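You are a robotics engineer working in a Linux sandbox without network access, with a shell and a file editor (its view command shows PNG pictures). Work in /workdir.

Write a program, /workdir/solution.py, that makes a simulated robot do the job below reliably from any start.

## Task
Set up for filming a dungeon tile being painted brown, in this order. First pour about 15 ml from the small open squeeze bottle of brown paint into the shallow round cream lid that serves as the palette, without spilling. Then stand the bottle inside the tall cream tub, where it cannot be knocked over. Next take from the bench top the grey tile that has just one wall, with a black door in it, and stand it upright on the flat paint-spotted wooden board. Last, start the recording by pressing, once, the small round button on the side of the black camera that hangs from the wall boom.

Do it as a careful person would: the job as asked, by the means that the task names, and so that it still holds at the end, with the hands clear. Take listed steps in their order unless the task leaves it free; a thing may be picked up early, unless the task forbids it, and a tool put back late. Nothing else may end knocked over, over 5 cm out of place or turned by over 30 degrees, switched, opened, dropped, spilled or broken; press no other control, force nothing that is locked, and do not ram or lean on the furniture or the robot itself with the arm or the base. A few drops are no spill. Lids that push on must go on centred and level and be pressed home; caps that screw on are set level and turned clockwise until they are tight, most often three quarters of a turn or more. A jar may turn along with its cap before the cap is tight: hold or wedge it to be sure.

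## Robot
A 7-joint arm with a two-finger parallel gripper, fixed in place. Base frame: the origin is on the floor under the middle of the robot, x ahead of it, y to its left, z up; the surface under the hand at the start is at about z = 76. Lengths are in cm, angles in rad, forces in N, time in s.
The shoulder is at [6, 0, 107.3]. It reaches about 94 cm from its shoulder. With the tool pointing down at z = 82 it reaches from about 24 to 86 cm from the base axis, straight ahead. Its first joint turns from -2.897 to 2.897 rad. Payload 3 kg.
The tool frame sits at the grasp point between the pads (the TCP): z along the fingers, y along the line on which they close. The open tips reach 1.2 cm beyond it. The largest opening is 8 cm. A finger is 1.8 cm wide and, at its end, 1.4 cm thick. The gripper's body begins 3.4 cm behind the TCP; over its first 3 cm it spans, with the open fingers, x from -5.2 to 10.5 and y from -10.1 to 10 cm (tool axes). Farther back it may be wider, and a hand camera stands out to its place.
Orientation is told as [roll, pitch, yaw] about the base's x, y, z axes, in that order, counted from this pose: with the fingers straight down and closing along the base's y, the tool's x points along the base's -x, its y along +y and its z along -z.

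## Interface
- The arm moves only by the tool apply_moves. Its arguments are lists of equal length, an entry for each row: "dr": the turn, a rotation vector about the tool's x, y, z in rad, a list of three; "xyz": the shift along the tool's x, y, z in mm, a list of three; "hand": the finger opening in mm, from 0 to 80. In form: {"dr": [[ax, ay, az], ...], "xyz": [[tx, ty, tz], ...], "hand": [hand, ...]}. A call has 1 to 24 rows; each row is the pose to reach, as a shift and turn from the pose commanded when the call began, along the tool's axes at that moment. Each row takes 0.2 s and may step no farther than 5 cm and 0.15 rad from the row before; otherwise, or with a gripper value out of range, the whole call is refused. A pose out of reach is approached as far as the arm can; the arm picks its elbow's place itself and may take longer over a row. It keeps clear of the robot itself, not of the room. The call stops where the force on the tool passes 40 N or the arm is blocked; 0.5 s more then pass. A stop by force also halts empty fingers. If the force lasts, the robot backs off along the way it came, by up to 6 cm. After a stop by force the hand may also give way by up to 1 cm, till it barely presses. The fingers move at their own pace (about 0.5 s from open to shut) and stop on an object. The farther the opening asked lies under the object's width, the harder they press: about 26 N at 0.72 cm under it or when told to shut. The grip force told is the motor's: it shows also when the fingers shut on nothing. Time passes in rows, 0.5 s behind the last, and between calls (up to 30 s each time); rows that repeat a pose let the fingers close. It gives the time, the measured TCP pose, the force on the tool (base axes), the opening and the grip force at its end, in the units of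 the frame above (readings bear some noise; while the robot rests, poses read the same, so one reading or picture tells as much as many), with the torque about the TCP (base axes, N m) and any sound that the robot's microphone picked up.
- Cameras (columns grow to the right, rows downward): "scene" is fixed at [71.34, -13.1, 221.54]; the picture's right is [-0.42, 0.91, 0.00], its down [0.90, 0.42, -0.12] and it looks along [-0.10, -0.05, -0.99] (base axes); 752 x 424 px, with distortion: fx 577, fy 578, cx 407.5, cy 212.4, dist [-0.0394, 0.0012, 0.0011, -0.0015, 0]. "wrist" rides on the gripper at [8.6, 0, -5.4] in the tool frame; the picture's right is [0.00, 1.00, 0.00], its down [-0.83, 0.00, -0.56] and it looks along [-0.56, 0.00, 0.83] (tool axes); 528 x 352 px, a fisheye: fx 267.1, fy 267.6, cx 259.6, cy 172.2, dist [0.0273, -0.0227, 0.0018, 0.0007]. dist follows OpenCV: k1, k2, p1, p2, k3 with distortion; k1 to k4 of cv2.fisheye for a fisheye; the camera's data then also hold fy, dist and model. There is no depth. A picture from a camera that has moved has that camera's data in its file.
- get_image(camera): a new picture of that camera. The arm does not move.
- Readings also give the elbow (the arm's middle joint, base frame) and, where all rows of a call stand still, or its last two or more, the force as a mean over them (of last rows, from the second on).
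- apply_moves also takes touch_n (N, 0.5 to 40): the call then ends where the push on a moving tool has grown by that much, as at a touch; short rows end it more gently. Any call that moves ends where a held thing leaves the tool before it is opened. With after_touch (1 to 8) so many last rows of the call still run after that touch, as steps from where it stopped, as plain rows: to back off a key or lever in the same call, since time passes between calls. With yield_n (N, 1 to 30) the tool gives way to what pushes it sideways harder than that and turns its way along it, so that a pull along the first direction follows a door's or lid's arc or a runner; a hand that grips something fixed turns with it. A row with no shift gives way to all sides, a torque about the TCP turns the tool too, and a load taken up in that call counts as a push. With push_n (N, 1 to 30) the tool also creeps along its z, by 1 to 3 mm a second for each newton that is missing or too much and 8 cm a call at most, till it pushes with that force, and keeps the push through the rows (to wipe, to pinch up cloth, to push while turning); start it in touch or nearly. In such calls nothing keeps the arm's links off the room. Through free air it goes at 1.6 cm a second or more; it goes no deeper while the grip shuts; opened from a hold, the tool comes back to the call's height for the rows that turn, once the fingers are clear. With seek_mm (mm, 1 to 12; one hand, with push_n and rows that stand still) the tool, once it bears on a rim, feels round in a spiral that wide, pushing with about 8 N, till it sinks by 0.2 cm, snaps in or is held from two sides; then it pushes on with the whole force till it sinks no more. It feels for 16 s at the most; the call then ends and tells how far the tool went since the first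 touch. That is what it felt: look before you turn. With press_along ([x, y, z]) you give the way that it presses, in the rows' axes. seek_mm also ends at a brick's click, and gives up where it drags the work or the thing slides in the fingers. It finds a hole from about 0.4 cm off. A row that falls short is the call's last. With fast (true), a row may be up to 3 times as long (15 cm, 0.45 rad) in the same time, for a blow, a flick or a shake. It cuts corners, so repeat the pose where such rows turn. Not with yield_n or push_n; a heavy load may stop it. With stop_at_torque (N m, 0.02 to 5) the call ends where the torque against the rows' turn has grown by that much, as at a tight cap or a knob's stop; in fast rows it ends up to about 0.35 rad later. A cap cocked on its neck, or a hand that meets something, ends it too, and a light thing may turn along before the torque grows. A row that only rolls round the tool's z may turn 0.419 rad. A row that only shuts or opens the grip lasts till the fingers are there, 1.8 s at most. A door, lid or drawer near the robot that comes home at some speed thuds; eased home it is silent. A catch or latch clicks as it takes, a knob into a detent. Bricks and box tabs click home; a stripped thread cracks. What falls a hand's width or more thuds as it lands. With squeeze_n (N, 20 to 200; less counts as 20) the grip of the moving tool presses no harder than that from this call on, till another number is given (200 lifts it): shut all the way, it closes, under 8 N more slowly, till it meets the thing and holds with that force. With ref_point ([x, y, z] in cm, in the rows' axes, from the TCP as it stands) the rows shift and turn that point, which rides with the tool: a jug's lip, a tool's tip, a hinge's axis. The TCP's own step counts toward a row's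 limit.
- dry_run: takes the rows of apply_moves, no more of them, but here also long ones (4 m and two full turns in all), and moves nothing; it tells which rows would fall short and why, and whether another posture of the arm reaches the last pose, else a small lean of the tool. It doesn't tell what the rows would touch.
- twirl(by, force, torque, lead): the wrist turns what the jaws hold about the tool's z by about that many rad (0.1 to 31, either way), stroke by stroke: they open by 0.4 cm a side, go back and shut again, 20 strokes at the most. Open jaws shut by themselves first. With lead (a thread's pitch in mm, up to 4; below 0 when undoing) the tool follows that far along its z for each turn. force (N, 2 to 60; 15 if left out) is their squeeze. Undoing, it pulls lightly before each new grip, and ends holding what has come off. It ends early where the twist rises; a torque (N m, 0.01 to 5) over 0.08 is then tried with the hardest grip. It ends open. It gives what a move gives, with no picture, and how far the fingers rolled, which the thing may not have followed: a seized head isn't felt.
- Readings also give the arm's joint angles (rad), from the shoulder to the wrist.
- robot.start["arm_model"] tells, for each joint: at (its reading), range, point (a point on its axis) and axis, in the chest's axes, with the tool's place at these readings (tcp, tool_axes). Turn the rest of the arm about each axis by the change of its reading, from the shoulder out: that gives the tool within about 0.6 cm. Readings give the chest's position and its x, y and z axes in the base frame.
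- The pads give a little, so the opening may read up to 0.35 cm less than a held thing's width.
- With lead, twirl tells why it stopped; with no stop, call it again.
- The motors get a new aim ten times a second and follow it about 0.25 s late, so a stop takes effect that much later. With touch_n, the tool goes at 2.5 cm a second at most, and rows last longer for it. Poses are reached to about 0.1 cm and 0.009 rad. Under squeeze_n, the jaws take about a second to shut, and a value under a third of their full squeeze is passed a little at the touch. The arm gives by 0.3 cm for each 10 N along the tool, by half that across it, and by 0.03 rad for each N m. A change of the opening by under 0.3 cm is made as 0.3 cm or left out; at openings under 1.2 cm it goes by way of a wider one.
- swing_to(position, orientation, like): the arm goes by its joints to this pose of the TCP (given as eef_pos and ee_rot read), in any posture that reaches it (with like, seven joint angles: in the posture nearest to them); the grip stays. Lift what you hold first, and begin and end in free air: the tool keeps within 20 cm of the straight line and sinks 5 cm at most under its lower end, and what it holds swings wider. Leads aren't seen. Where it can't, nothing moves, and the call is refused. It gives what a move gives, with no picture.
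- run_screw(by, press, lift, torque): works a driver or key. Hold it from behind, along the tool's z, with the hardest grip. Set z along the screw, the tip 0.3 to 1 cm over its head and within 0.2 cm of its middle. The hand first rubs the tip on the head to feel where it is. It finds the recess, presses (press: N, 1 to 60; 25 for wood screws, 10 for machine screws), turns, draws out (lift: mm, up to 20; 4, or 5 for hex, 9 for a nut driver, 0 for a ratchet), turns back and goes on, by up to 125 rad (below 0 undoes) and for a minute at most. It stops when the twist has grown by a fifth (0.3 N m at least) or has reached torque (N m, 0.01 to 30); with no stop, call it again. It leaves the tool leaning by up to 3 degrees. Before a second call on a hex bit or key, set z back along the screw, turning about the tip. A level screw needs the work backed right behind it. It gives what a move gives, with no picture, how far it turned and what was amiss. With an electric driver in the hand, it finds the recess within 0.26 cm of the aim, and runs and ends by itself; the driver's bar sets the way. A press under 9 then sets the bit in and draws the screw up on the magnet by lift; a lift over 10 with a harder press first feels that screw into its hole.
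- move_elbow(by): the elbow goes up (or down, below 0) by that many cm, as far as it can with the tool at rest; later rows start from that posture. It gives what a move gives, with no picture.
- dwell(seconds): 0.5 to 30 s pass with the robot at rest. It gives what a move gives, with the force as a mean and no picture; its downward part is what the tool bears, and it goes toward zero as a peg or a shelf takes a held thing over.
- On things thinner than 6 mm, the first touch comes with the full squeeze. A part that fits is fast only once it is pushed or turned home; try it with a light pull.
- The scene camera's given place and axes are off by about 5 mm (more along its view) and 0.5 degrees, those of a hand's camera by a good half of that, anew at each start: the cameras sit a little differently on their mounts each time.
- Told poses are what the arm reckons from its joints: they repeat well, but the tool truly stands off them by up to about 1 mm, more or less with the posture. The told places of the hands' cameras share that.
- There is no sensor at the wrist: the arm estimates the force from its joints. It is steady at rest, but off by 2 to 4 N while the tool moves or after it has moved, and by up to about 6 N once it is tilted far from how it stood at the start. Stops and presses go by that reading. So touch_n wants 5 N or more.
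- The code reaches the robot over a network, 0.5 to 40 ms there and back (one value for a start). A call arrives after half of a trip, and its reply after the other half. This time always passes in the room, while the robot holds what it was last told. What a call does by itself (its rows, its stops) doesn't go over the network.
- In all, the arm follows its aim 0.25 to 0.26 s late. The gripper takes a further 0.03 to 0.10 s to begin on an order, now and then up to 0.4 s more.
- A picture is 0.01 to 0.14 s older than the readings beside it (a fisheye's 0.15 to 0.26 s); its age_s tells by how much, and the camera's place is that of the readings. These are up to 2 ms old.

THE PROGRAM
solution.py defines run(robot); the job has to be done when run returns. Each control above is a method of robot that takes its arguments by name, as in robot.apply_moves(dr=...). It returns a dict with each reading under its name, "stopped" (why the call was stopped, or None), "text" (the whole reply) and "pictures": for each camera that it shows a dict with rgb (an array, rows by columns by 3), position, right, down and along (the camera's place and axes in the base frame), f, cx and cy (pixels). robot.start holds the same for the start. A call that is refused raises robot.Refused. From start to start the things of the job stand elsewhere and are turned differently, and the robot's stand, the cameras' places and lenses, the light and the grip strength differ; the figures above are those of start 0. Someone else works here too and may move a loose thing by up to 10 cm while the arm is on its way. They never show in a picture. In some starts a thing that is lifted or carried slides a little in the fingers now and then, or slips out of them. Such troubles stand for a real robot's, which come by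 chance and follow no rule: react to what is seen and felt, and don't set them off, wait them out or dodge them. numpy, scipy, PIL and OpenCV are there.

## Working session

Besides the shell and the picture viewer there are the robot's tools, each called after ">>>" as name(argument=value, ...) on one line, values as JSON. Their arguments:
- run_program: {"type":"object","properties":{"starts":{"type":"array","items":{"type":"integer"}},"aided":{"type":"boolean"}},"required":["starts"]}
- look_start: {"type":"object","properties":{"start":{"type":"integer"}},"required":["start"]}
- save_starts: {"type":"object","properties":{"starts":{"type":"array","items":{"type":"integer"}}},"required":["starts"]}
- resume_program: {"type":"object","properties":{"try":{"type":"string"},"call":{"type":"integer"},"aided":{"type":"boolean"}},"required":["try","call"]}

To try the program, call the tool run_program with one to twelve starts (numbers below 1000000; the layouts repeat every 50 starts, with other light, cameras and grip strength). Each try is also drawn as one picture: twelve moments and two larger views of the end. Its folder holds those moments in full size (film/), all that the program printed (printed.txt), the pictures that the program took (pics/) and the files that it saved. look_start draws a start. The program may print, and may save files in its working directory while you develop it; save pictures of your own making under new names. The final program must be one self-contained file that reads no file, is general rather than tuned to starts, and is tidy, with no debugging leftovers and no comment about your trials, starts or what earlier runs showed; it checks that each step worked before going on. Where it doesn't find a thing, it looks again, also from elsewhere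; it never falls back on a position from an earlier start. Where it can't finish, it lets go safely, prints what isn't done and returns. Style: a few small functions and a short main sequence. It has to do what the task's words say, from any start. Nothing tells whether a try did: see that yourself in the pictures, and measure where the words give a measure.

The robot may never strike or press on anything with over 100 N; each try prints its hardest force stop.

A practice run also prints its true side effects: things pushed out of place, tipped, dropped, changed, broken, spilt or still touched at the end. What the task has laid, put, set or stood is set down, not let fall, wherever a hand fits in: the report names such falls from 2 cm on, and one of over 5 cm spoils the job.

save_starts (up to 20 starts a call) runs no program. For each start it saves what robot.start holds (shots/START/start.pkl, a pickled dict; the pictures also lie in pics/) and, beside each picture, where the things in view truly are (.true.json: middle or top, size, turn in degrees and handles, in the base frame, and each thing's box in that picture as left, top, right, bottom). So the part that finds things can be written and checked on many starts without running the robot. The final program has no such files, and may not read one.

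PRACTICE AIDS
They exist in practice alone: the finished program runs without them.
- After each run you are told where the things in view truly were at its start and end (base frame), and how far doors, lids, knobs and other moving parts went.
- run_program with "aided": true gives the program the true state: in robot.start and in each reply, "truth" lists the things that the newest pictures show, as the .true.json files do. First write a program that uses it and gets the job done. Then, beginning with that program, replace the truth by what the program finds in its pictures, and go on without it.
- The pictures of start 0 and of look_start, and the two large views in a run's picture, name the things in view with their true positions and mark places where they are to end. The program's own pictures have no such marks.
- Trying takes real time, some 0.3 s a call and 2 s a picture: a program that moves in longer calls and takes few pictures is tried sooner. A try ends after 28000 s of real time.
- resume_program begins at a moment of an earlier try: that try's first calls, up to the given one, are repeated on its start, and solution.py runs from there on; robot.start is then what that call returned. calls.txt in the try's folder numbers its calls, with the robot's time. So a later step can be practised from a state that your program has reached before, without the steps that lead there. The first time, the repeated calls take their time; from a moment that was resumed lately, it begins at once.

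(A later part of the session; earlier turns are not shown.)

View /workdir/v/a.png

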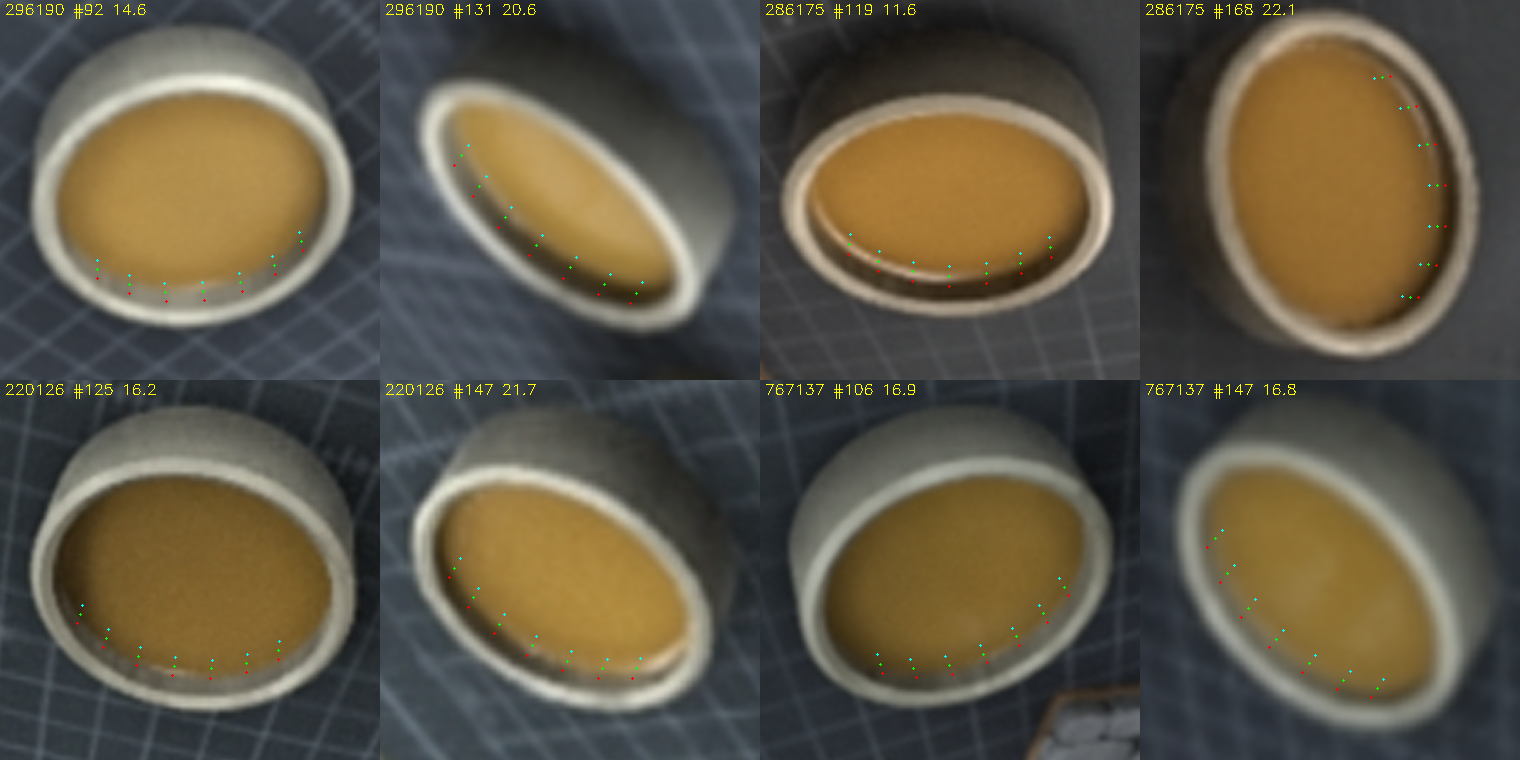

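```bash
cd /workdir && sed -n 1228,1331p solution.py; for d in runs/083_*; do echo "$d: $(tail -8 $d/calls.txt | cut -c1-60 | tr '\n' '|' | cut -c1-300)"; done | head -3
```

```text
    poses = np.array([camera @ shift(*BUTTON) @ turn("z", angle) @ shift(*-BUTTON) for angle in angles])
    return brightest(views, poses, KNOB, 0.15, (0.5,), 3 * angles ** 2)[0], ring


def presses(eye):
    """Tool poses in the camera's frame that put a corner of the shut fingers on the button, and their costs."""
    fingers = solid([box((-0.9, 0.9), (-1.42, 1.42), (-0.5, 1.15)),
                     np.r_[box((-0.9, 0.9), (-1.5, 1.5), [-0.5]), box((-0.9, 0.9), (-2.7, 2.7), [-2.1])]], 8)
    tools, costs = [], []
    for heading, dip, spin in product((-16, -8, 0, 15, 30), (-30, -15, 0, 15, 30, 45), range(0, 360, 15)):
        tool = leaning(heading * DEG, (90 - dip) * DEG) @ turn("z", spin * DEG)
        corners = apply(tool, box((-0.8, 0.8), (-1.3, 1.3), [1.15]))
        second, lead = corners[np.argsort(corners[:, 0])[-2:]]
        tool = shift(*(BUTTON - lead)) @ tool
        beside = apply(tool, fingers) - KNOB
        room = np.linalg.norm(beside[beside[:, 0] > -0.4, 1:], axis=1).min() - KNOB_RADIUS
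        sight = BUTTON - apply(tool @ shift(z=-6), eye)
        square, past_knob, _ = sight / np.linalg.norm(sight)
        if room > 0.3 and lead[0] - second[0] > 0.15 and square > 0.6 and past_knob > 0:
            tools.append(tool)
            costs.append(-6 * room - 6 * square)
    return tools, np.array(costs)


def press_button(scene):
    """Finds the button in two looks and presses it in one stroke."""
    arm = scene.arm
    arm.open(0)
    tools, costs = presses(arm.eye)

    def way(camera, tool):
        return [camera @ tool @ shift(0, -3, -8), camera @ tool @ shift(0, 2, -5), camera @ shift(-3) @ tool]

    camera = scene.pose("camera")
    _, tool = scene.go(way, list(product([camera], tools)), costs + RANDOM.random(len(costs)), need=0.3)
    views = [scene.look()]
    arm.move(way(find_button(views, camera)[0], tool)[1], touch_n=12)
    views.append(scene.look())
    camera, clear = find_button(views, camera)
    back = [arm.pose, way(camera, tool)[0]]
    if clear < 0.72:
        scene.places["camera"] = fit("camera", views + [scene.look("scene")], scene.places["camera"], any_yaw=False)[0]
    elif not arm.move(way(camera, tool)[2], touch_n=12):
        scene.places["camera"] = np.array([*camera[:2, 3], np.arctan2(camera[1, 0], camera[0, 0])])
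        arm.move(camera @ shift(1.0) @ tool, step=0.2, touch_n=10)
        arm.move(way(camera, tool)[2])
    arm.move(*back)


def start_recording(scene):
    """Presses the button; tries again only if it hasn't clicked."""
    before = scene.arm.clicks
    for _ in range(4):
        try:
            press_button(scene)
        except Trouble as trouble:
            print("At the button:", trouble)
        if scene.arm.clicks > before:
            return
    raise Trouble("the button doesn't click")


# ---------------------------------------------------------------- the job

STEPS = [("find the things", Scene.survey),
         ("pour the paint", pour),
         ("stand the bottle in the tub", stow),
         ("stand the tile on the board", lambda scene: attempt(move_tile, scene)),
         ("start the recording", start_recording)]


def let_go(arm):
    """Rights the held thing where it is, lowers it till it touches and opens the hand."""
    thing = arm.pose @ np.linalg.inv(arm.grip)
    tool = standing([*thing[:2, 3], np.arctan2(-thing[0, 1], thing[1, 1])]) @ arm.grip
    if not arm.move(shift(z=arm.pose[2, 3] - tool[2, 3]) @ tool, touch_n=6):
        arm.move(tool, step=1, touch_n=6)
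    arm.open(8)
    arm.move(arm.pose @ shift(z=-7), touch_n=10)


def withdraw(scene):
    """Stands what is still held back on the bench and folds the arm."""
    arm = scene.arm
    try:
        free_hand(scene)
    except Trouble:
        if arm.held and not arm.lost():
            let_go(arm)
    arm.travel(FOLDED + [np.clip(arm.joints[0], -1.5, 1.5), 0, 0, 0, 0, 0, 0])


def run(robot):
    scene = Scene(Arm(robot))
    for number, (_, step) in enumerate(STEPS):
        try:
            step(scene)
        except (Trouble, robot.Refused) as trouble:
            print(f"Stopped, as {trouble}. Not done:", "; ".join(task for task, _ in STEPS[number:]))
            break
    try:
        withdraw(scene)
    except (Trouble, robot.Refused) as trouble:
        print("The arm stays where it is, as", trouble)
runs/083_start150179: 146 293.2 s apply_moves|147 297.7 s apply_moves|148 299.0 s apply_moves|149 300.9 s apply_moves|150 302.5 s swing_to|151 303.9 s swing_to|152 305.3 s swing_to|153 306.3 s dwell|
runs/083_start181056: 121 240.2 s apply_moves|122 244.3 s apply_moves|123 245.6 s apply_moves|124 247.6 s apply_moves|125 249.3 s swing_to|126 250.8 s swing_to|127 252.2 s swing_to|128 253.2 s dwell|
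runs/083_start220126: 144 299.4 s apply_moves|145 303.7 s apply_moves|146 305.0 s apply_moves|147 306.9 s apply_moves|148 308.9 s swing_to|149 310.4 s swing_to|150 311.8 s swing_to|151 312.8 s dwell|
```

View /workdir/runs/083_start752416/film.png

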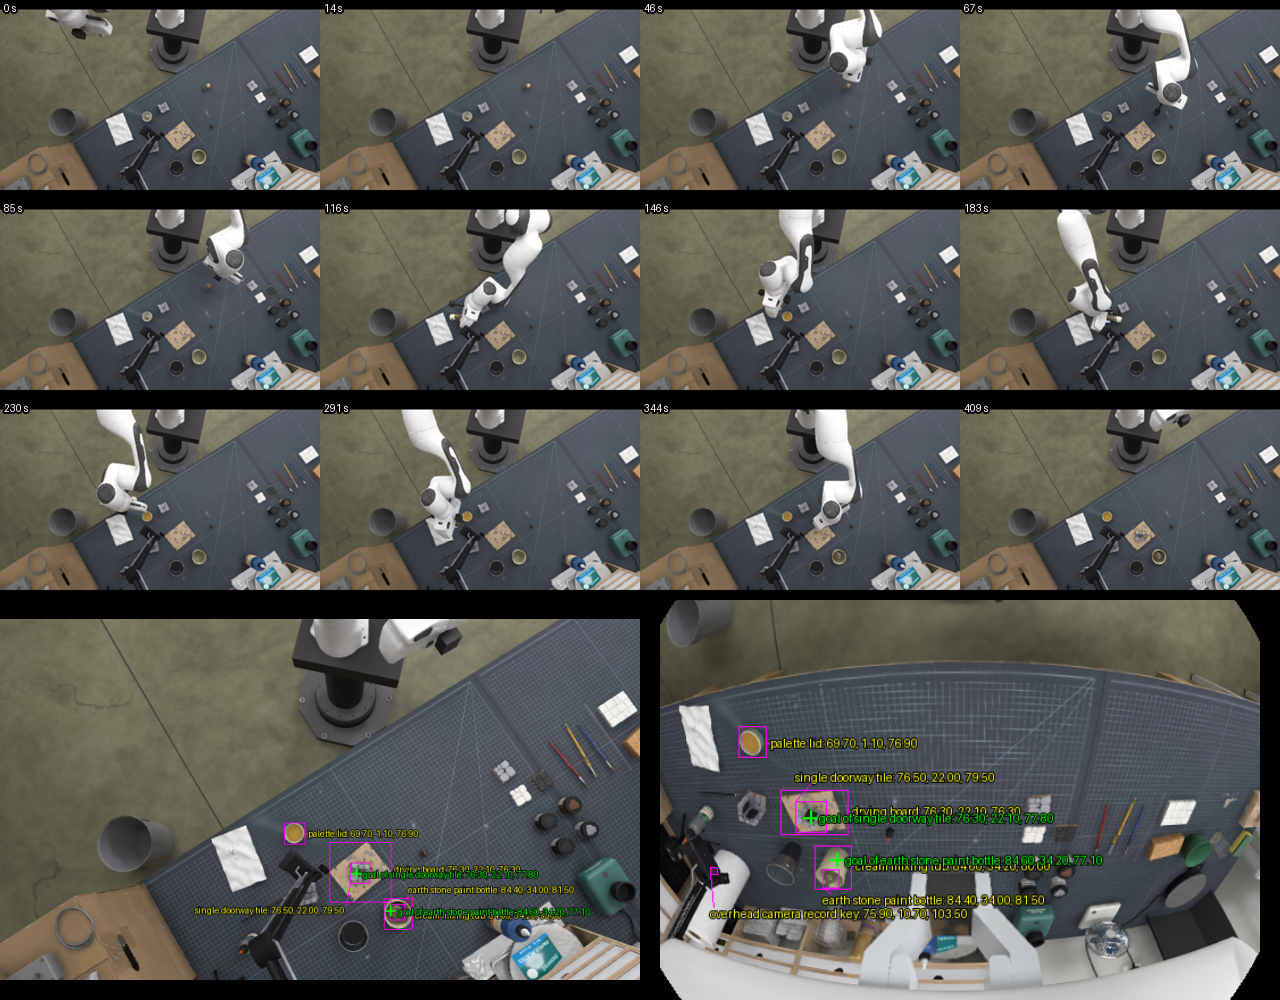

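>>> run_program(starts=[485989,98248,136509,353964,221085,518968,210962,495151,172073,499657,439670,44784])

```text
start 485989: the program ran to its end; ended at 663 s after 341 calls; force stops 0; side effects: none; picture: runs/084_start485989/film.png
truly, at the start (base frame, cm): earth stone paint bottle middle [72.2, 30.1, 81.1], turned 173.0 degrees; palette lid middle [72.4, 2.6, 76.9], turned -156.0 degrees; cream mixing tub middle [74.8, 37.5, 80.0], turned -89.0 degrees; single doorway tile middle [63.3, 52.8, 78.9], turned -150.0 degrees; drying board middle [49.0, 39.9, 76.3], turned 105.0 degrees; overhead camera middle [54.6, 16.0, 102.7], turned to -35.0 degrees (shut -35.0, open 35.0)
truly, at the end (base frame, cm): earth stone paint bottle middle [75.7, 38.4, 81.5], turned -147.0 degrees; palette lid middle [72.4, 2.6, 76.9], turned -156.0 degrees; cream mixing tub middle [74.9, 37.6, 80.0], turned -89.0 degrees; single doorway tile middle [48.9, 40.4, 79.5], turned -134.0 degrees; drying board middle [48.9, 39.9, 76.3], turned 105.0 degrees; overhead camera middle [54.6, 16.0, 102.7], turned to -35.0 degrees (shut -35.0, open 35.0)
truly, parts that move: overhead camera turns from -35 (shut) to 35 (open) degrees: -35 at the start, -35 to -35 on the way, -35 at the end; spare toggle switch turns from -20 (shut) to 20 (open) degrees: -20 at the start, -20 to -20 on the way, -20 at the end; camera boom turns from -12 (shut) to 75 (open) degrees: -12 at the start, -12 to -12 on the way, -12 at the end; wing unit fourth drawer slides from 0 (shut) to 110 (open) mm: 0 at the start, 0 to 0 on the way, 0 at the end; tripod camera shutter key slides from 0 (shut) to 2 (open) mm: -0 at the start, -0 to -0 on the way, -0 at the end; tripod camera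 record key slides from 0 (shut) to 2 (open) mm: -0 at the start, -0 to -0 on the way, -0 at the end; overhead camera record key slides from 0 (shut) to 2 (open) mm: -0 at the start, -0 to 1.3 on the way, -0 at the end
The lid holds 16 ml, or a little more.
Trying again, as the bottle slipped out of the fingers.
Trying again, as the tile slipped out of the fingers.
Trying again, as the tile slipped out of the fingers.
Trying again, as the tile slipped out of the fingers.

start 98248: the program ran to its end; ended at 318 s after 162 calls; force stops 0; side effects: none; picture: runs/084_start98248/film.png
truly, at the start (base frame, cm): earth stone paint bottle middle [45.6, 77.7, 81.1], turned 6.0 degrees; palette lid middle [55.1, 40.3, 76.9], turned 162.0 degrees; cream mixing tub middle [14.5, 82.6, 80.0], turned -172.0 degrees; single doorway tile middle [28.4, 61.1, 78.9], turned 68.0 degrees; drying board middle [19.5, 45.3, 76.3], turned 152.0 degrees; overhead camera record key middle [51.1, 61.3, 103.5], slid to -0.0 (shut 0.0, open 0.2); overhead camera middle [54.0, 59.6, 102.7], turned to -35.0 degrees (shut -35.0, open 35.0)
truly, at the end (base frame, cm): earth stone paint bottle middle [14.6, 82.7, 81.5], turned 66.0 degrees; palette lid middle [55.1, 40.3, 76.9], turned 161.0 degrees; cream mixing tub middle [14.5, 82.6, 80.0], turned -172.0 degrees; single doorway tile middle [19.4, 45.4, 79.5], turned 62.0 degrees; drying board middle [19.5, 45.3, 76.3], turned 152.0 degrees
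truly, parts that move: overhead camera record key slides from 0 (shut) to 2 (open) mm: -0 at the start, -0 to 1.3 on the way, -0 at the end; overhead camera turns from -35 (shut) to 35 (open) degrees: -35 at the start, -35 to -35 on the way, -35 at the end
The lid holds 15 ml, or a little more.

start 136509: the program ran to its end; ended at 358 s after 182 calls; force stops 0; side effects: none; picture: runs/084_start136509/film.png
truly, at the start (base frame, cm): earth stone paint bottle middle [56.9, 15.5, 81.1], turned 59.0 degrees; palette lid middle [68.4, -5.9, 76.9], turned -51.0 degrees; cream mixing tub middle [86.1, 32.7, 80.0], turned 85.0 degrees; single doorway tile middle [60.8, 49.5, 78.9], turned 116.0 degrees; drying board middle [41.9, 21.7, 76.3], turned 152.0 degrees; overhead camera middle [76.8, 7.5, 102.7], turned to -35.0 degrees (shut -35.0, open 35.0)
truly, at the end (base frame, cm): earth stone paint bottle middle [86.2, 32.7, 81.5], turned -17.0 degrees; palette lid middle [68.4, -5.9, 76.9], turned -51.0 degrees; cream mixing tub middle [86.1, 32.7, 80.0], turned 85.0 degrees; single doorway tile middle [42.3, 21.8, 79.5], turned 107.0 degrees; drying board middle [41.9, 21.7, 76.3], turned 152.0 degrees; overhead camera middle [76.8, 7.5, 102.7], turned to -34.9 degrees (shut -35.0, open 35.0)
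truly, parts that move: overhead camera turns from -35 (shut) to 35 (open) degrees: -35 at the start, -35 to -34.9 on the way, -34.9 at the end; tripod camera shutter key slides from 0 (shut) to 2 (open) mm: -0 at the start, -0 to -0 on the way, -0 at the end; tripod camera record key slides from 0 (shut) to 2 (open) mm: -0 at the start, -0 to -0 on the way, -0 at the end; overhead camera record key slides from 0 (shut) to 2 (open) mm: -0 at the start, -0 to 1.4 on the way, -0 at the end; camera boom turns from -12 (shut) to 75 (open) degrees: -12 at the start, -12 to -12 on the way, -12 at the end
The lid holds 16 ml, or a little more.

start 353964: the program ran to its end; ended at 280 s after 138 calls; force stops 0; side effects: none; picture: runs/084_start353964/film.png
truly, at the start (base frame, cm): earth stone paint bottle middle [40.4, 61.0, 81.1], turned 172.0 degrees; palette lid middle [49.1, 54.1, 76.9], turned -105.0 degrees; cream mixing tub middle [43.4, 76.0, 80.0], turned 52.0 degrees; single doorway tile middle [3.8, 55.0, 78.9], turned -108.0 degrees; drying board middle [27.0, 42.6, 76.3], turned -13.0 degrees; overhead camera middle [54.0, 54.6, 102.7], turned to -35.0 degrees (shut -35.0, open 35.0)
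truly, at the end (base frame, cm): earth stone paint bottle middle [43.1, 76.0, 81.5], turned 144.0 degrees; palette lid middle [49.1, 54.1, 76.9], turned -105.0 degrees; cream mixing tub middle [43.4, 76.0, 80.0], turned 52.0 degrees; single doorway tile middle [26.8, 42.7, 79.5], turned -148.0 degrees; drying board middle [27.0, 42.6, 76.3], turned -13.0 degrees
truly, parts that move: overhead camera turns from -35 (shut) to 35 (open) degrees: -35 at the start, -35 to -34.6 on the way, -34.6 at the end; tripod camera shutter key slides from 0 (shut) to 2 (open) mm: -0 at the start, -0 to -0 on the way, -0 at the end; camera boom turns from -12 (shut) to 75 (open) degrees: -12 at the start, -12 to -12 on the way, -12 at the end; near unit fifth drawer slides from 0 (shut) to 110 (open) mm: 0 at the start, 0 to 0 on the way, 0 at the end; near unit sixth drawer slides from 0 (shut) to 110 (open) mm: 0 at the start, 0 to 0 on the way, 0 at the end; near unit fourth drawer slides from 0 (shut) to 110 (open) mm: 0 at the start, 0 to 0 on the way, 0 at the end; near unit third drawer slides from 0 (shut) to 110 (open) mm: 0 at the start, 0 to 0 on the way, 0 at the end; near unit second drawer slides from 0 (shut) to 110 (open) mm: 0 at the start, 0 to 0 on the way, 0 at the end
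The lid holds 17 ml, or a little more.

start 221085: the program ran to its end; ended at 296 s after 150 calls; force stops 0; side effects: none; picture: runs/084_start221085/film.png
truly, at the start (base frame, cm): earth stone paint bottle middle [18.0, -76.1, 81.1], turned -109.0 degrees; palette lid middle [5.3, -75.4, 76.9], turned -34.0 degrees; cream mixing tub middle [33.0, -59.8, 80.0], turned 67.0 degrees; single doorway tile middle [23.8, -55.1, 78.9], turned 113.0 degrees; drying board middle [-1.0, -64.7, 76.3], turned 62.0 degrees; overhead camera record key middle [10.8, -75.9, 103.5], slid to -0.0 (shut 0.0, open 0.2); overhead camera middle [7.5, -76.8, 102.7], turned to -35.0 degrees (shut -35.0, open 35.0)
truly, at the end (base frame, cm): earth stone paint bottle middle [33.0, -59.8, 81.5], turned -21.0 degrees; palette lid middle [5.3, -75.4, 76.9], turned -34.0 degrees; cream mixing tub middle [33.0, -59.8, 80.0], turned 67.0 degrees; single doorway tile middle [-1.0, -64.6, 79.5], turned 77.0 degrees; drying board middle [-1.0, -64.7, 76.3], turned 62.0 degrees
truly, parts that move: overhead camera record key slides from 0 (shut) to 2 (open) mm: -0 at the start, -0 to 1.4 on the way, -0 at the end; overhead camera turns from -35 (shut) to 35 (open) degrees: -35 at the start, -35 to -34.8 on the way, -34.8 at the end; camera boom turns from -12 (shut) to 75 (open) degrees: -12 at the start, -12 to -12 on the way, -12 at the end; tripod camera shutter key slides from 0 (shut) to 2 (open) mm: -0 at the start, -0 to -0 on the way, -0 at the end; tripod camera record key slides from 0 (shut) to 2 (open) mm: -0 at the start, -0 to -0 on the way, -0 at the end
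The lid holds 16 ml, or a little more.

start 518968: the program ran to its end; ended at 254 s after 123 calls; force stops 0; side effects: none; picture: runs/084_start518968/film.png
truly, at the start (base frame, cm): earth stone paint bottle middle [70.5, 16.8, 81.1], turned 21.0 degrees; palette lid middle [78.1, -0.2, 76.9], turned 102.0 degrees; cream mixing tub middle [81.2, 42.9, 80.0], turned -92.0 degrees; single doorway tile middle [53.9, 41.7, 78.9], turned -167.0 degrees; drying board middle [60.0, 3.0, 76.3], turned -106.0 degrees; overhead camera middle [80.3, 4.0, 102.7], turned to -35.0 degrees (shut -35.0, open 35.0)
truly, at the end (base frame, cm): earth stone paint bottle middle [81.4, 43.1, 81.5], turned -23.0 degrees; palette lid middle [78.1, -0.2, 76.9], turned 102.0 degrees; cream mixing tub middle [81.2, 42.9, 80.0], turned -92.0 degrees; single doorway tile middle [59.9, 3.0, 79.5], turned 164.0 degrees; drying board middle [60.0, 3.0, 76.3], turned -106.0 degrees
truly, parts that move: overhead camera turns from -35 (shut) to 35 (open) degrees: -35 at the start, -35 to -34.8 on the way, -34.8 at the end; camera boom turns from -12 (shut) to 75 (open) degrees: -12 at the start, -12 to -12 on the way, -12 at the end; overhead camera record key slides from 0 (shut) to 2 (open) mm: -0 at the start, -0 to 1.3 on the way, -0 at the end
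The lid holds 13 ml, or a little more.

start 210962: the program ran to its end; ended at 336 s after 170 calls; force stops 0; side effects: none; picture: runs/084_start210962/film.png
truly, at the start (base frame, cm): earth stone paint bottle middle [63.3, -6.6, 81.1], turned 60.0 degrees; palette lid middle [70.7, -34.6, 76.9], turned -130.0 degrees; cream mixing tub middle [91.9, 2.3, 80.0], turned -94.0 degrees; single doorway tile middle [61.6, 25.5, 78.9], turned -124.0 degrees; drying board middle [42.3, 7.2, 76.3], turned -173.0 degrees; overhead camera middle [54.6, -24.0, 102.7], turned to -35.0 degrees (shut -35.0, open 35.0)
truly, at the end (base frame, cm): earth stone paint bottle middle [91.5, 2.3, 81.5], turned 45.0 degrees; palette lid middle [70.7, -34.6, 76.9], turned -130.0 degrees; cream mixing tub middle [91.9, 2.3, 80.0], turned -94.0 degrees; single doorway tile middle [42.2, 7.6, 79.5], turned -98.0 degrees; drying board middle [42.3, 7.2, 76.3], turned -173.0 degrees; overhead camera record key middle [56.3, -21.1, 103.5], slid to -0.0 (shut 0.0, open 0.2); overhead camera middle [54.6, -24.0, 102.7], turned to -33.8 degrees (shut -35.0, open 35.0)
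truly, parts that move: overhead camera turns from -35 (shut) to 35 (open) degrees: -35 at the start, -35 to -33.8 on the way, -33.8 at the end; overhead camera record key slides from 0 (shut) to 2 (open) mm: -0 at the start, -0 to 1.4 on the way, -0 at the end; centre unit fourth drawer slides from 0 (shut) to 110 (open) mm: 0 at the start, 0 to 0 on the way, 0 at the end; centre unit third drawer slides from 0 (shut) to 110 (open) mm: 0 at the start, 0 to 0 on the way, 0 at the end; centre unit fifth drawer slides from 0 (shut) to 110 (open) mm: 0 at the start, 0 to 0 on the way, 0 at the end; centre unit sixth drawer slides from 0 (shut) to 110 (open) mm: 0 at the start, 0 to 0 on the way, 0 at the end; centre unit second drawer slides from 0 (shut) to 110 (open) mm: 0 at the start, 0 to 0 on the way, 0 at the end; camera boom turns from -12 (shut) to 75 (open) degrees: -12 at the start, -12 to -12 on the way, -12 at the end
The lid holds 16 ml, or a little more.

start 495151: the program ran to its end; ended at 233 s after 118 calls; force stops 0; side effects: none; picture: runs/084_start495151/film.png
truly, at the start (base frame, cm): earth stone paint bottle middle [10.1, 69.7, 81.1], turned 148.0 degrees; palette lid middle [39.1, 77.2, 76.9], turned 34.0 degrees; cream mixing tub middle [22.5, 89.6, 80.0], turned -22.0 degrees; single doorway tile middle [0.4, 62.9, 78.9], turned -25.0 degrees; drying board middle [35.2, 56.3, 76.3], turned 168.0 degrees; overhead camera record key middle [41.1, 66.3, 103.5], slid to -0.0 (shut 0.0, open 0.2)
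truly, at the end (base frame, cm): earth stone paint bottle middle [22.4, 89.2, 81.5], turned 75.0 degrees; palette lid middle [39.1, 77.2, 76.9], turned 34.0 degrees; cream mixing tub middle [22.5, 89.6, 80.0], turned -22.0 degrees; single doorway tile middle [35.1, 56.6, 79.5], turned -117.0 degrees; drying board middle [35.2, 56.3, 76.3], turned 168.0 degrees
truly, parts that move: overhead camera record key slides from 0 (shut) to 2 (open) mm: -0 at the start, -0 to 1.4 on the way, -0 at the end; overhead camera turns from -35 (shut) to 35 (open) degrees: -35 at the start, -35 to -34.3 on the way, -34.3 at the end
The lid holds 14 ml, or a little more.

start 172073: the program ran to its end; ended at 286 s after 138 calls; force stops 0; side effects: none; picture: runs/084_start172073/film.png
truly, at the start (base frame, cm): earth stone paint bottle middle [79.5, 26.5, 81.1], turned -171.0 degrees; palette lid middle [71.6, -5.8, 76.9], turned 4.0 degrees; cream mixing tub middle [61.3, 33.0, 80.0], turned -48.0 degrees; single doorway tile middle [76.9, 16.4, 78.9], turned -100.0 degrees; drying board middle [64.0, 11.1, 76.3], turned -34.0 degrees
truly, at the end (base frame, cm): earth stone paint bottle middle [61.4, 32.8, 81.5], turned -126.0 degrees; palette lid middle [71.6, -5.8, 76.9], turned 4.0 degrees; cream mixing tub middle [61.3, 33.0, 80.0], turned -48.0 degrees; single doorway tile middle [64.2, 11.4, 79.5], turned -109.0 degrees; drying board middle [64.0, 11.1, 76.3], turned -34.0 degrees
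truly, parts that move: overhead camera turns from -35 (shut) to 35 (open) degrees: -35 at the start, -35 to -34.1 on the way, -34.1 at the end; tripod camera shutter key slides from 0 (shut) to 2 (open) mm: -0 at the start, -0 to -0 on the way, -0 at the end; overhead camera record key slides from 0 (shut) to 2 (open) mm: -0 at the start, -0 to 1.4 on the way, -0 at the end
The lid holds 14 ml, or a little more.

start 499657: the program ran to its end; ended at 267 s after 126 calls; force stops 0; side effects: none; picture: runs/084_start499657/film.png
truly, at the start (base frame, cm): earth stone paint bottle middle [62.8, 28.5, 81.1], turned -149.0 degrees; palette lid middle [66.8, 4.2, 76.9], turned 166.0 degrees; cream mixing tub middle [74.1, 31.8, 80.0], turned -137.0 degrees; single doorway tile middle [52.7, 27.0, 78.9], turned -47.0 degrees; drying board middle [51.9, 11.8, 76.3], turned 152.0 degrees
truly, at the end (base frame, cm): earth stone paint bottle middle [73.9, 31.9, 81.5], turned -174.0 degrees; palette lid middle [66.8, 4.2, 76.9], turned 166.0 degrees; cream mixing tub middle [74.1, 31.8, 80.0], turned -137.0 degrees; single doorway tile middle [51.7, 11.8, 79.5], turned -59.0 degrees; drying board middle [51.9, 11.8, 76.3], turned 152.0 degrees; overhead camera middle [76.8, 7.5, 102.7], turned to -34.9 degrees (shut -35.0, open 35.0)
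truly, parts that move: overhead camera turns from -35 (shut) to 35 (open) degrees: -35 at the start, -35 to -34.9 on the way, -34.9 at the end; overhead camera record key slides from 0 (shut) to 2 (open) mm: -0 at the start, -0 to 1.3 on the way, -0 at the end
The lid holds 16 ml, or a little more.

start 439670: the program ran to its end; ended at 279 s after 142 calls; force stops 0; side effects: none; picture: runs/084_start439670/film.png
truly, at the start (base frame, cm): earth stone paint bottle middle [65.2, 39.2, 81.1], turned -33.0 degrees; palette lid middle [44.3, 23.7, 76.9], turned -177.0 degrees; cream mixing tub middle [83.7, 27.0, 80.0], turned 173.0 degrees; single doorway tile middle [57.9, 24.1, 78.9], turned 141.0 degrees; drying board middle [34.4, 41.2, 76.3], turned 88.0 degrees; overhead camera middle [44.6, 6.0, 102.7], turned to -35.0 degrees (shut -35.0, open 35.0); camera boom middle [72.1, 4.2, 142.0], turned to -12.0 degrees (shut -12.0, open 75.0); corner doorway tile middle [51.5, 0.8, 78.9], turned 160.0 degrees
truly, at the end (base frame, cm): earth stone paint bottle middle [83.3, 26.9, 81.5], turned -124.0 degrees; palette lid middle [44.3, 23.7, 76.9], turned -177.0 degrees; cream mixing tub middle [83.7, 27.0, 80.0], turned 173.0 degrees; single doorway tile middle [34.5, 41.4, 79.5], turned 163.0 degrees; drying board middle [34.4, 41.2, 76.3], turned 88.0 degrees; overhead camera record key middle [46.3, 8.9, 103.5], slid to -0.0 (shut 0.0, open 0.2); overhead camera middle [44.6, 6.0, 102.7], turned to -35.0 degrees (shut -35.0, open 35.0)
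truly, parts that move: overhead camera turns from -35 (shut) to 35 (open) degrees: -35 at the start, -35 to -35 on the way, -35 at the end; camera boom turns from -12 (shut) to 75 (open) degrees: -12 at the start, -12 to -12 on the way, -12 at the end; overhead camera record key slides from 0 (shut) to 2 (open) mm: -0 at the start, -0 to 1.4 on the way, -0 at the end; centre unit first drawer slides from 0 (shut) to 110 (open) mm: -0 at the start, -0 to -0 on the way, -0 at the end
The lid holds 14 ml, or a little more.

start 44784: the program ran to its end; ended at 736 s after 395 calls; force stops 0; side effects: none; picture: runs/084_start44784/film.png
truly, at the start (base frame, cm): earth stone paint bottle middle [25.8, 42.1, 81.1], turned 85.0 degrees; palette lid middle [57.9, 45.3, 76.9], turned -19.0 degrees; cream mixing tub middle [31.5, 86.9, 80.0], turned 46.0 degrees; single doorway tile middle [5.8, 75.2, 78.9], turned 28.0 degrees; drying board middle [7.8, 50.2, 76.3], turned 165.0 degrees; overhead camera record key middle [33.5, 46.1, 103.5], slid to -0.0 (shut 0.0, open 0.2); overhead camera middle [34.4, 42.9, 102.7], turned to -35.0 degrees (shut -35.0, open 35.0)
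truly, at the end (base frame, cm): earth stone paint bottle middle [31.7, 86.6, 81.5], turned 88.0 degrees; palette lid middle [57.9, 45.3, 76.9], turned -19.0 degrees; cream mixing tub middle [31.5, 86.9, 80.0], turned 46.0 degrees; single doorway tile middle [7.8, 50.0, 79.5], turned 30.0 degrees; drying board middle [7.8, 50.2, 76.3], turned 165.0 degrees; overhead camera middle [34.4, 42.9, 102.7], turned to -35.0 degrees (shut -35.0, open 35.0)
truly, parts that move: overhead camera record key slides from 0 (shut) to 2 (open) mm: -0 at the start, -0 to 1.3 on the way, -0 at the end; overhead camera turns from -35 (shut) to 35 (open) degrees: -35 at the start, -35 to -35 on the way, -35 at the end; spare toggle switch turns from -20 (shut) to 20 (open) degrees: -20 at the start, -20 to -20 on the way, -20 at the end; wing unit fourth drawer slides from 0 (shut) to 110 (open) mm: 0 at the start, 0 to 0 on the way, 0 at the end; wing unit third drawer slides from 0 (shut) to 110 (open) mm: 0 at the start, 0 to 0 on the way, 0 at the end; wing unit second drawer slides from 0 (shut) to 110 (open) mm: 0 at the start, 0 to 0 on the way, 0 at the end; camera boom turns from -12 (shut) to 75 (open) degrees: -12 at the start, -12 to -12 on the way, -12 at the end; tripod camera record key slides from 0 (shut) to 2 (open) mm: -0 at the start, -0 to -0 on the way, -0 at the end
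Trying again, as the bottle slipped out of the fingers.
The lid holds 14 ml, or a little more.
Trying again, as row 1 steps farther than a row can; nothing moved.
Trying again, as the tile slipped out of the fingers.
```

View /workdir/runs/084_start485989/film.png

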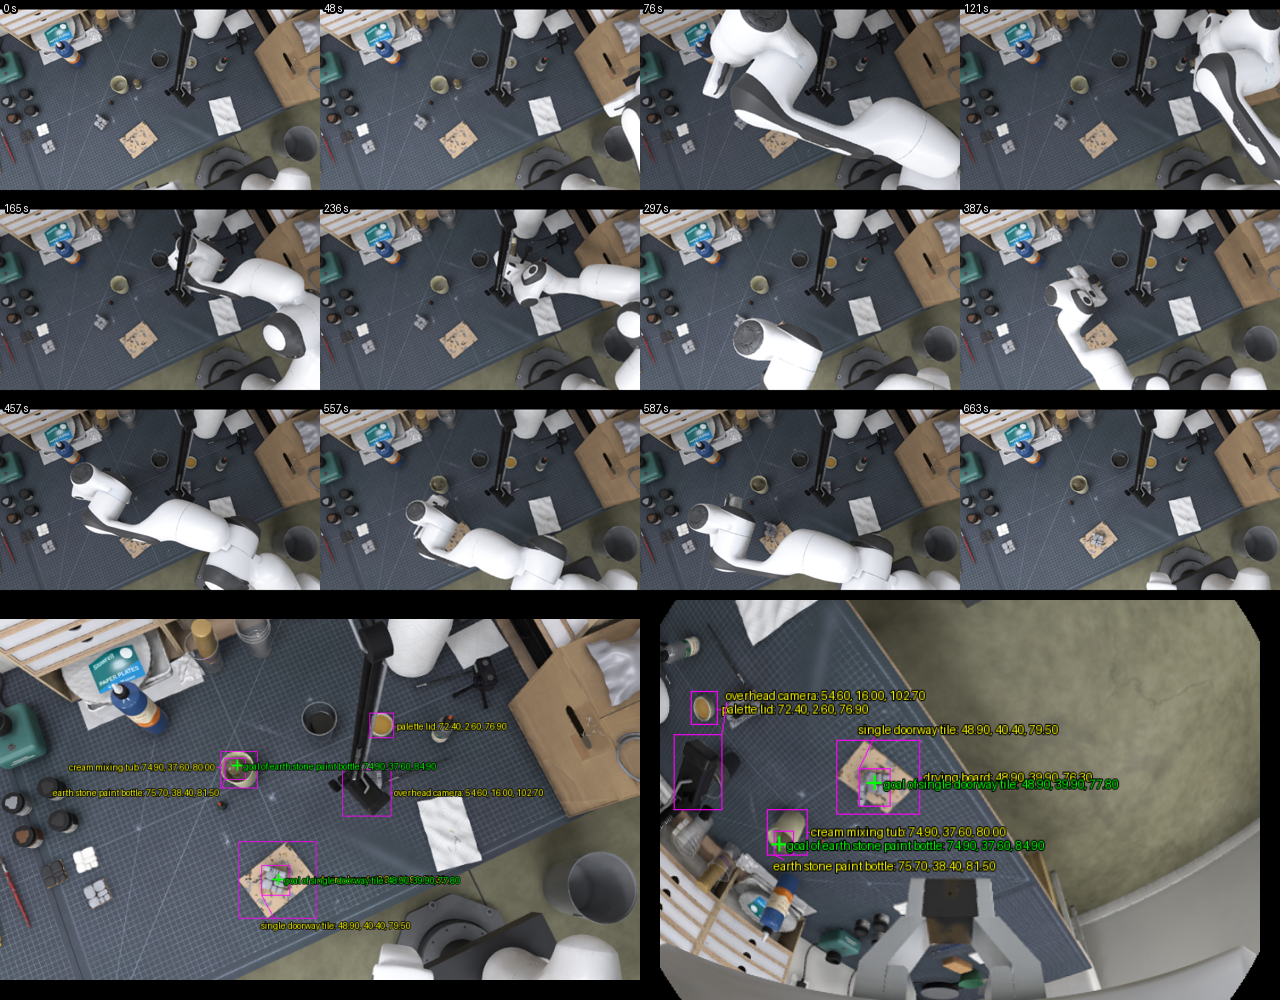

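View /workdir/runs/084_start44784/film.png

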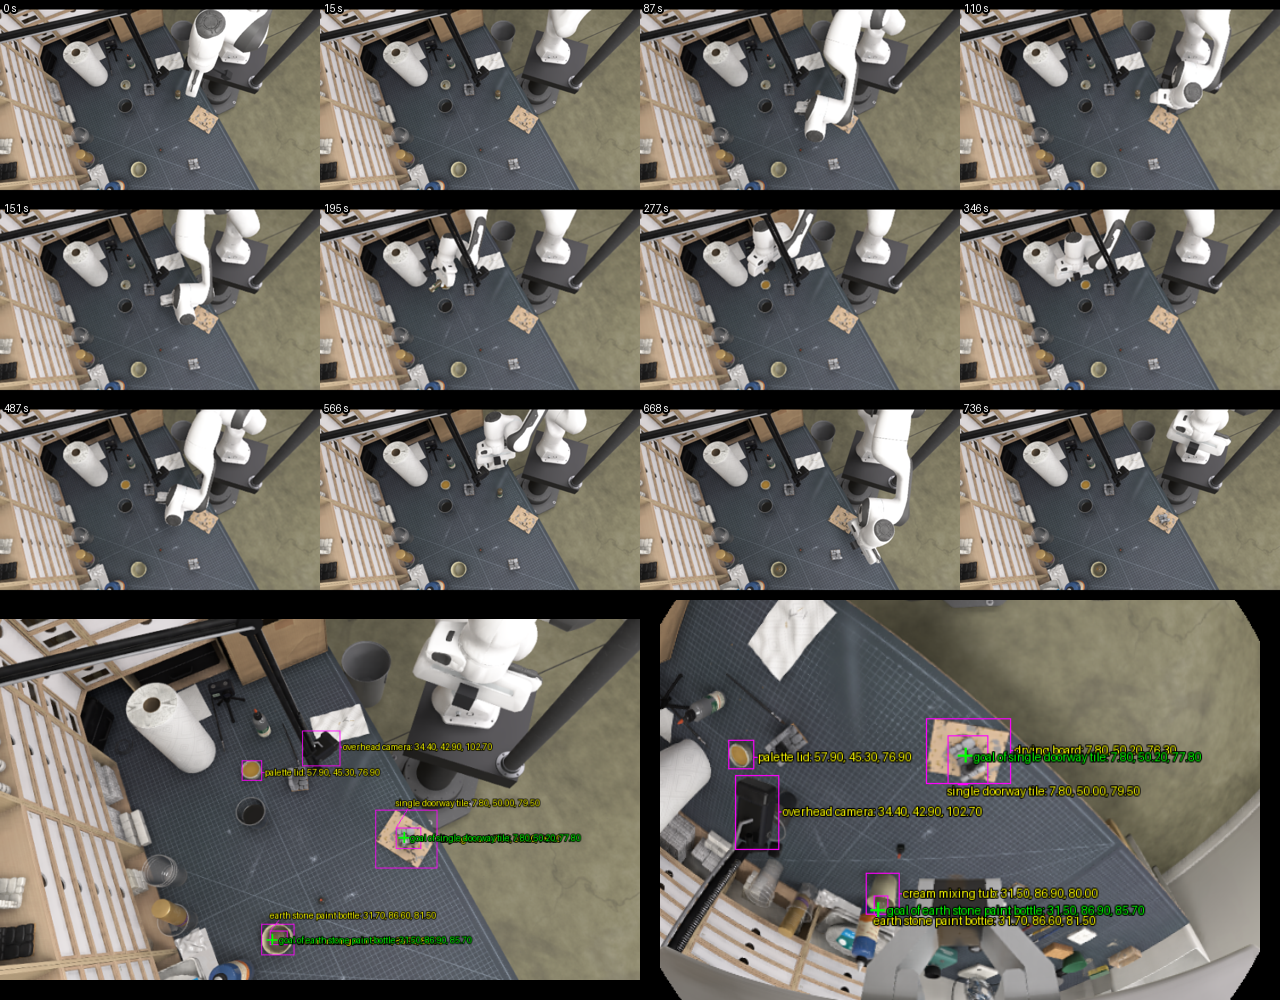

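```bash
cd /workdir && sed -n 575,700p solution.py
```

```text
        return RANDOM.permutation(nodes)

    def route(self, goal, margin):
        """Postures that lead clear of everything to goal, or None: a tree grows from each end."""
        def spare(joints):
            return np.where(self.lean(joints) < most_lean, self.clearance(joints), -99)

        def advance(a, b):
            line = np.linspace(a, b, int(span(a, b) / 0.06) + 3)
            need = np.minimum(margin, (tight + 2 * span(line[:, None], ends)).min(1))
            blocked = np.nonzero(spare(line) < need)[0]
            return line[max(blocked[0] - 3, 0)] if len(blocked) else b

        def shorten(path):
            last = next(k for k in range(len(path))[::-1] if k < 2 or advance(path[0], path[k]) is path[k])
            return path[:1] + (shorten(path[last:]) if last else [])

        ends, nodes = np.array([self.joints, goal]), self.waypoints(goal)
        tight, most_lean = self.clearance(ends) - 0.3, max(*self.lean(ends), 35 * DEG) + 8 * DEG
        nodes = nodes[spare(nodes) > margin + 1][:300]
        trees = [[[end]] for end in ends]
        for count, target in enumerate([goal, *nodes[np.argsort(span(nodes[:, None], ends).sum(1))]]):
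            for tree in trees[::(-1) ** count]:
                path = tree[np.argmin(span([path[-1] for path in tree], target))]
                target = advance(path[-1], target)
                tree.append(path + [target])
            if trees[0][-1][-1] is trees[1][-1][-1]:
                return shorten(trees[0][-1] + trees[1][-1][-2::-1])
        return None

    def swing(self, joints):
        pose = self.forward(joints)[0]
        angles = Rotation.from_matrix((pose @ DOWN)[:3, :3]).as_euler("xyz")
        self.now = self.robot.swing_to(position=pose[:3, 3].tolist(), orientation=angles.tolist(),
                                       like=joints.tolist())

    def lost(self):
        return bool(self.held) and self.now["finger_gap"] < self.width - 0.6

    def check(self, may_touch=False):
        self.clicks += "click" in (self.now.get("heard") or "")
        if self.lost():
            raise Trouble(f"the {self.held} slipped out of the fingers")
        if self.now["stopped"] and not may_touch:
            self.wariness += 0.7
            raise Trouble("the arm was stopped: " + self.now["stopped"])

    def wait(self, seconds):
        self.now = self.robot.dwell(seconds=seconds)
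        self.check()

    def travel(self, goal, margin=3.0):
        """Takes the arm clear of everything to a posture; tells whether it got there."""
        path = self.route(goal, margin)
        if path is None:
            return False
        for a, b in zip(path, path[1:]):
            for posture in np.linspace(a, b, int(abs(b - a).max() / 0.7) + 2)[1:]:
                before = self.joints
                try:
                    self.swing(posture)
                except self.robot.Refused:
                    return False
                if self.now["stopped"] and not self.lost():
                    self.swing(before)
                    self.wariness += 1
                    raise Trouble("the arm met something on its way")
                self.check()
        self.wait(0.5)  # pictures lag behind the readings
        return True

    def move(self, *goals, step=2.5, swivel=0.1, rest=2, **options):
        """Moves the tool straight through these poses; with touch_n, tells whether it was stopped."""
        rows = [self.pose]
        for goal in goals:
            distance, angle = apart(rows[-1], goal)
            rows += list(between(rows[-1], goal, int(max(distance / step, angle / swivel)) + 1))
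        rows = rows[1:] + rows[-1:] * rest
        for k in range(0, len(rows), 24):
            steps = np.linalg.inv(self.pose) @ rows[k:k + 24]
            self.now = self.robot.apply_moves(
                dr=Rotation.from_matrix(steps[:, :3, :3]).as_rotvec().tolist(),
                xyz=(steps[:, :3, 3] * 10).tolist(), hand=[self.opening * 10] * len(steps), **options)
            self.check("touch_n" in options)
            if self.now["stopped"]:
                break
        return bool(self.now["stopped"])

    def open(self, opening):
        self.held, self.opening = None, opening
        self.move(self.pose, rest=3, squeeze_n=20)

    def gaze(self, target, heading, dip, distance, aside=0.0):
        """The tool pose at which the hand camera looks down at target, turned aside by so much."""
        lean = np.pi / 2 - dip - np.arccos(self.sight[2])
        eye = shift(*target) @ turn("z", heading) @ turn("y", dip) @ shift(-distance)
        return eye @ turn("z", aside) @ turn("y", -dip) @ leaning(0, lean) @ shift(*-self.eye)

    def mount_error(self, view):
        """How far the hand camera is from its told place, judged by the pads' edges in its picture."""
        y = self.now["finger_gap"] / 2 + 0.9
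        edges = [(np.linspace((0.9, y, -0.25), (0.9, y, 0.95), 8), (0, 0.1, 0)),
                 (np.linspace((0.7, y, -0.45), (-0.6, y, -0.45), 8), (0, 0, -0.15)),
                 (np.linspace((0.9, y + 0.1, 1.15), (0.9, y + 0.4, 1.15), 3), (0, 0, -0.12))]
        sides = [np.concatenate([(line + sign * np.array(to_white)) * (1, mirror, 1)
                                 for line, to_white in edges for mirror in (-1, 1)]) for sign in (1, -1)]

        def contrast(errors):
            white, black = [view.sample(view.light, apply(self.pose, side - np.reshape(errors, (-1, 1, 3))))
                            for side in sides]
            return np.tanh(white - black).mean(1)

        errors = box(*[np.linspace(-1.2, 1.2, 25)] * 3)
        return climb(lambda error: contrast(error)[0], errors[np.argmax(contrast(errors))], [0.05] * 3, 4)[0]

    def view(self, picture):
        centres, radii = self.body(self.joints[None])
        parts = [ball(centre, radius * 1.1 + 0.3) for centre, radius in zip(centres[0], radii)]
        if picture["model"] != "fisheye":
            return View(picture, self.coolest["scene"], parts)
        half = self.now["finger_gap"] / 2
        hand = PALM + [(part + (0, half, 0)) * (1, side, 1) for part in FINGER for side in (-1, 1)]
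        return View(picture, self.coolest["wrist"], parts[:4] + [apply(self.pose, part) for part in hand],
                    self.pose[:3, :3] @ self.misplaced)

    def seen_grip(self, view, *ranges):
```

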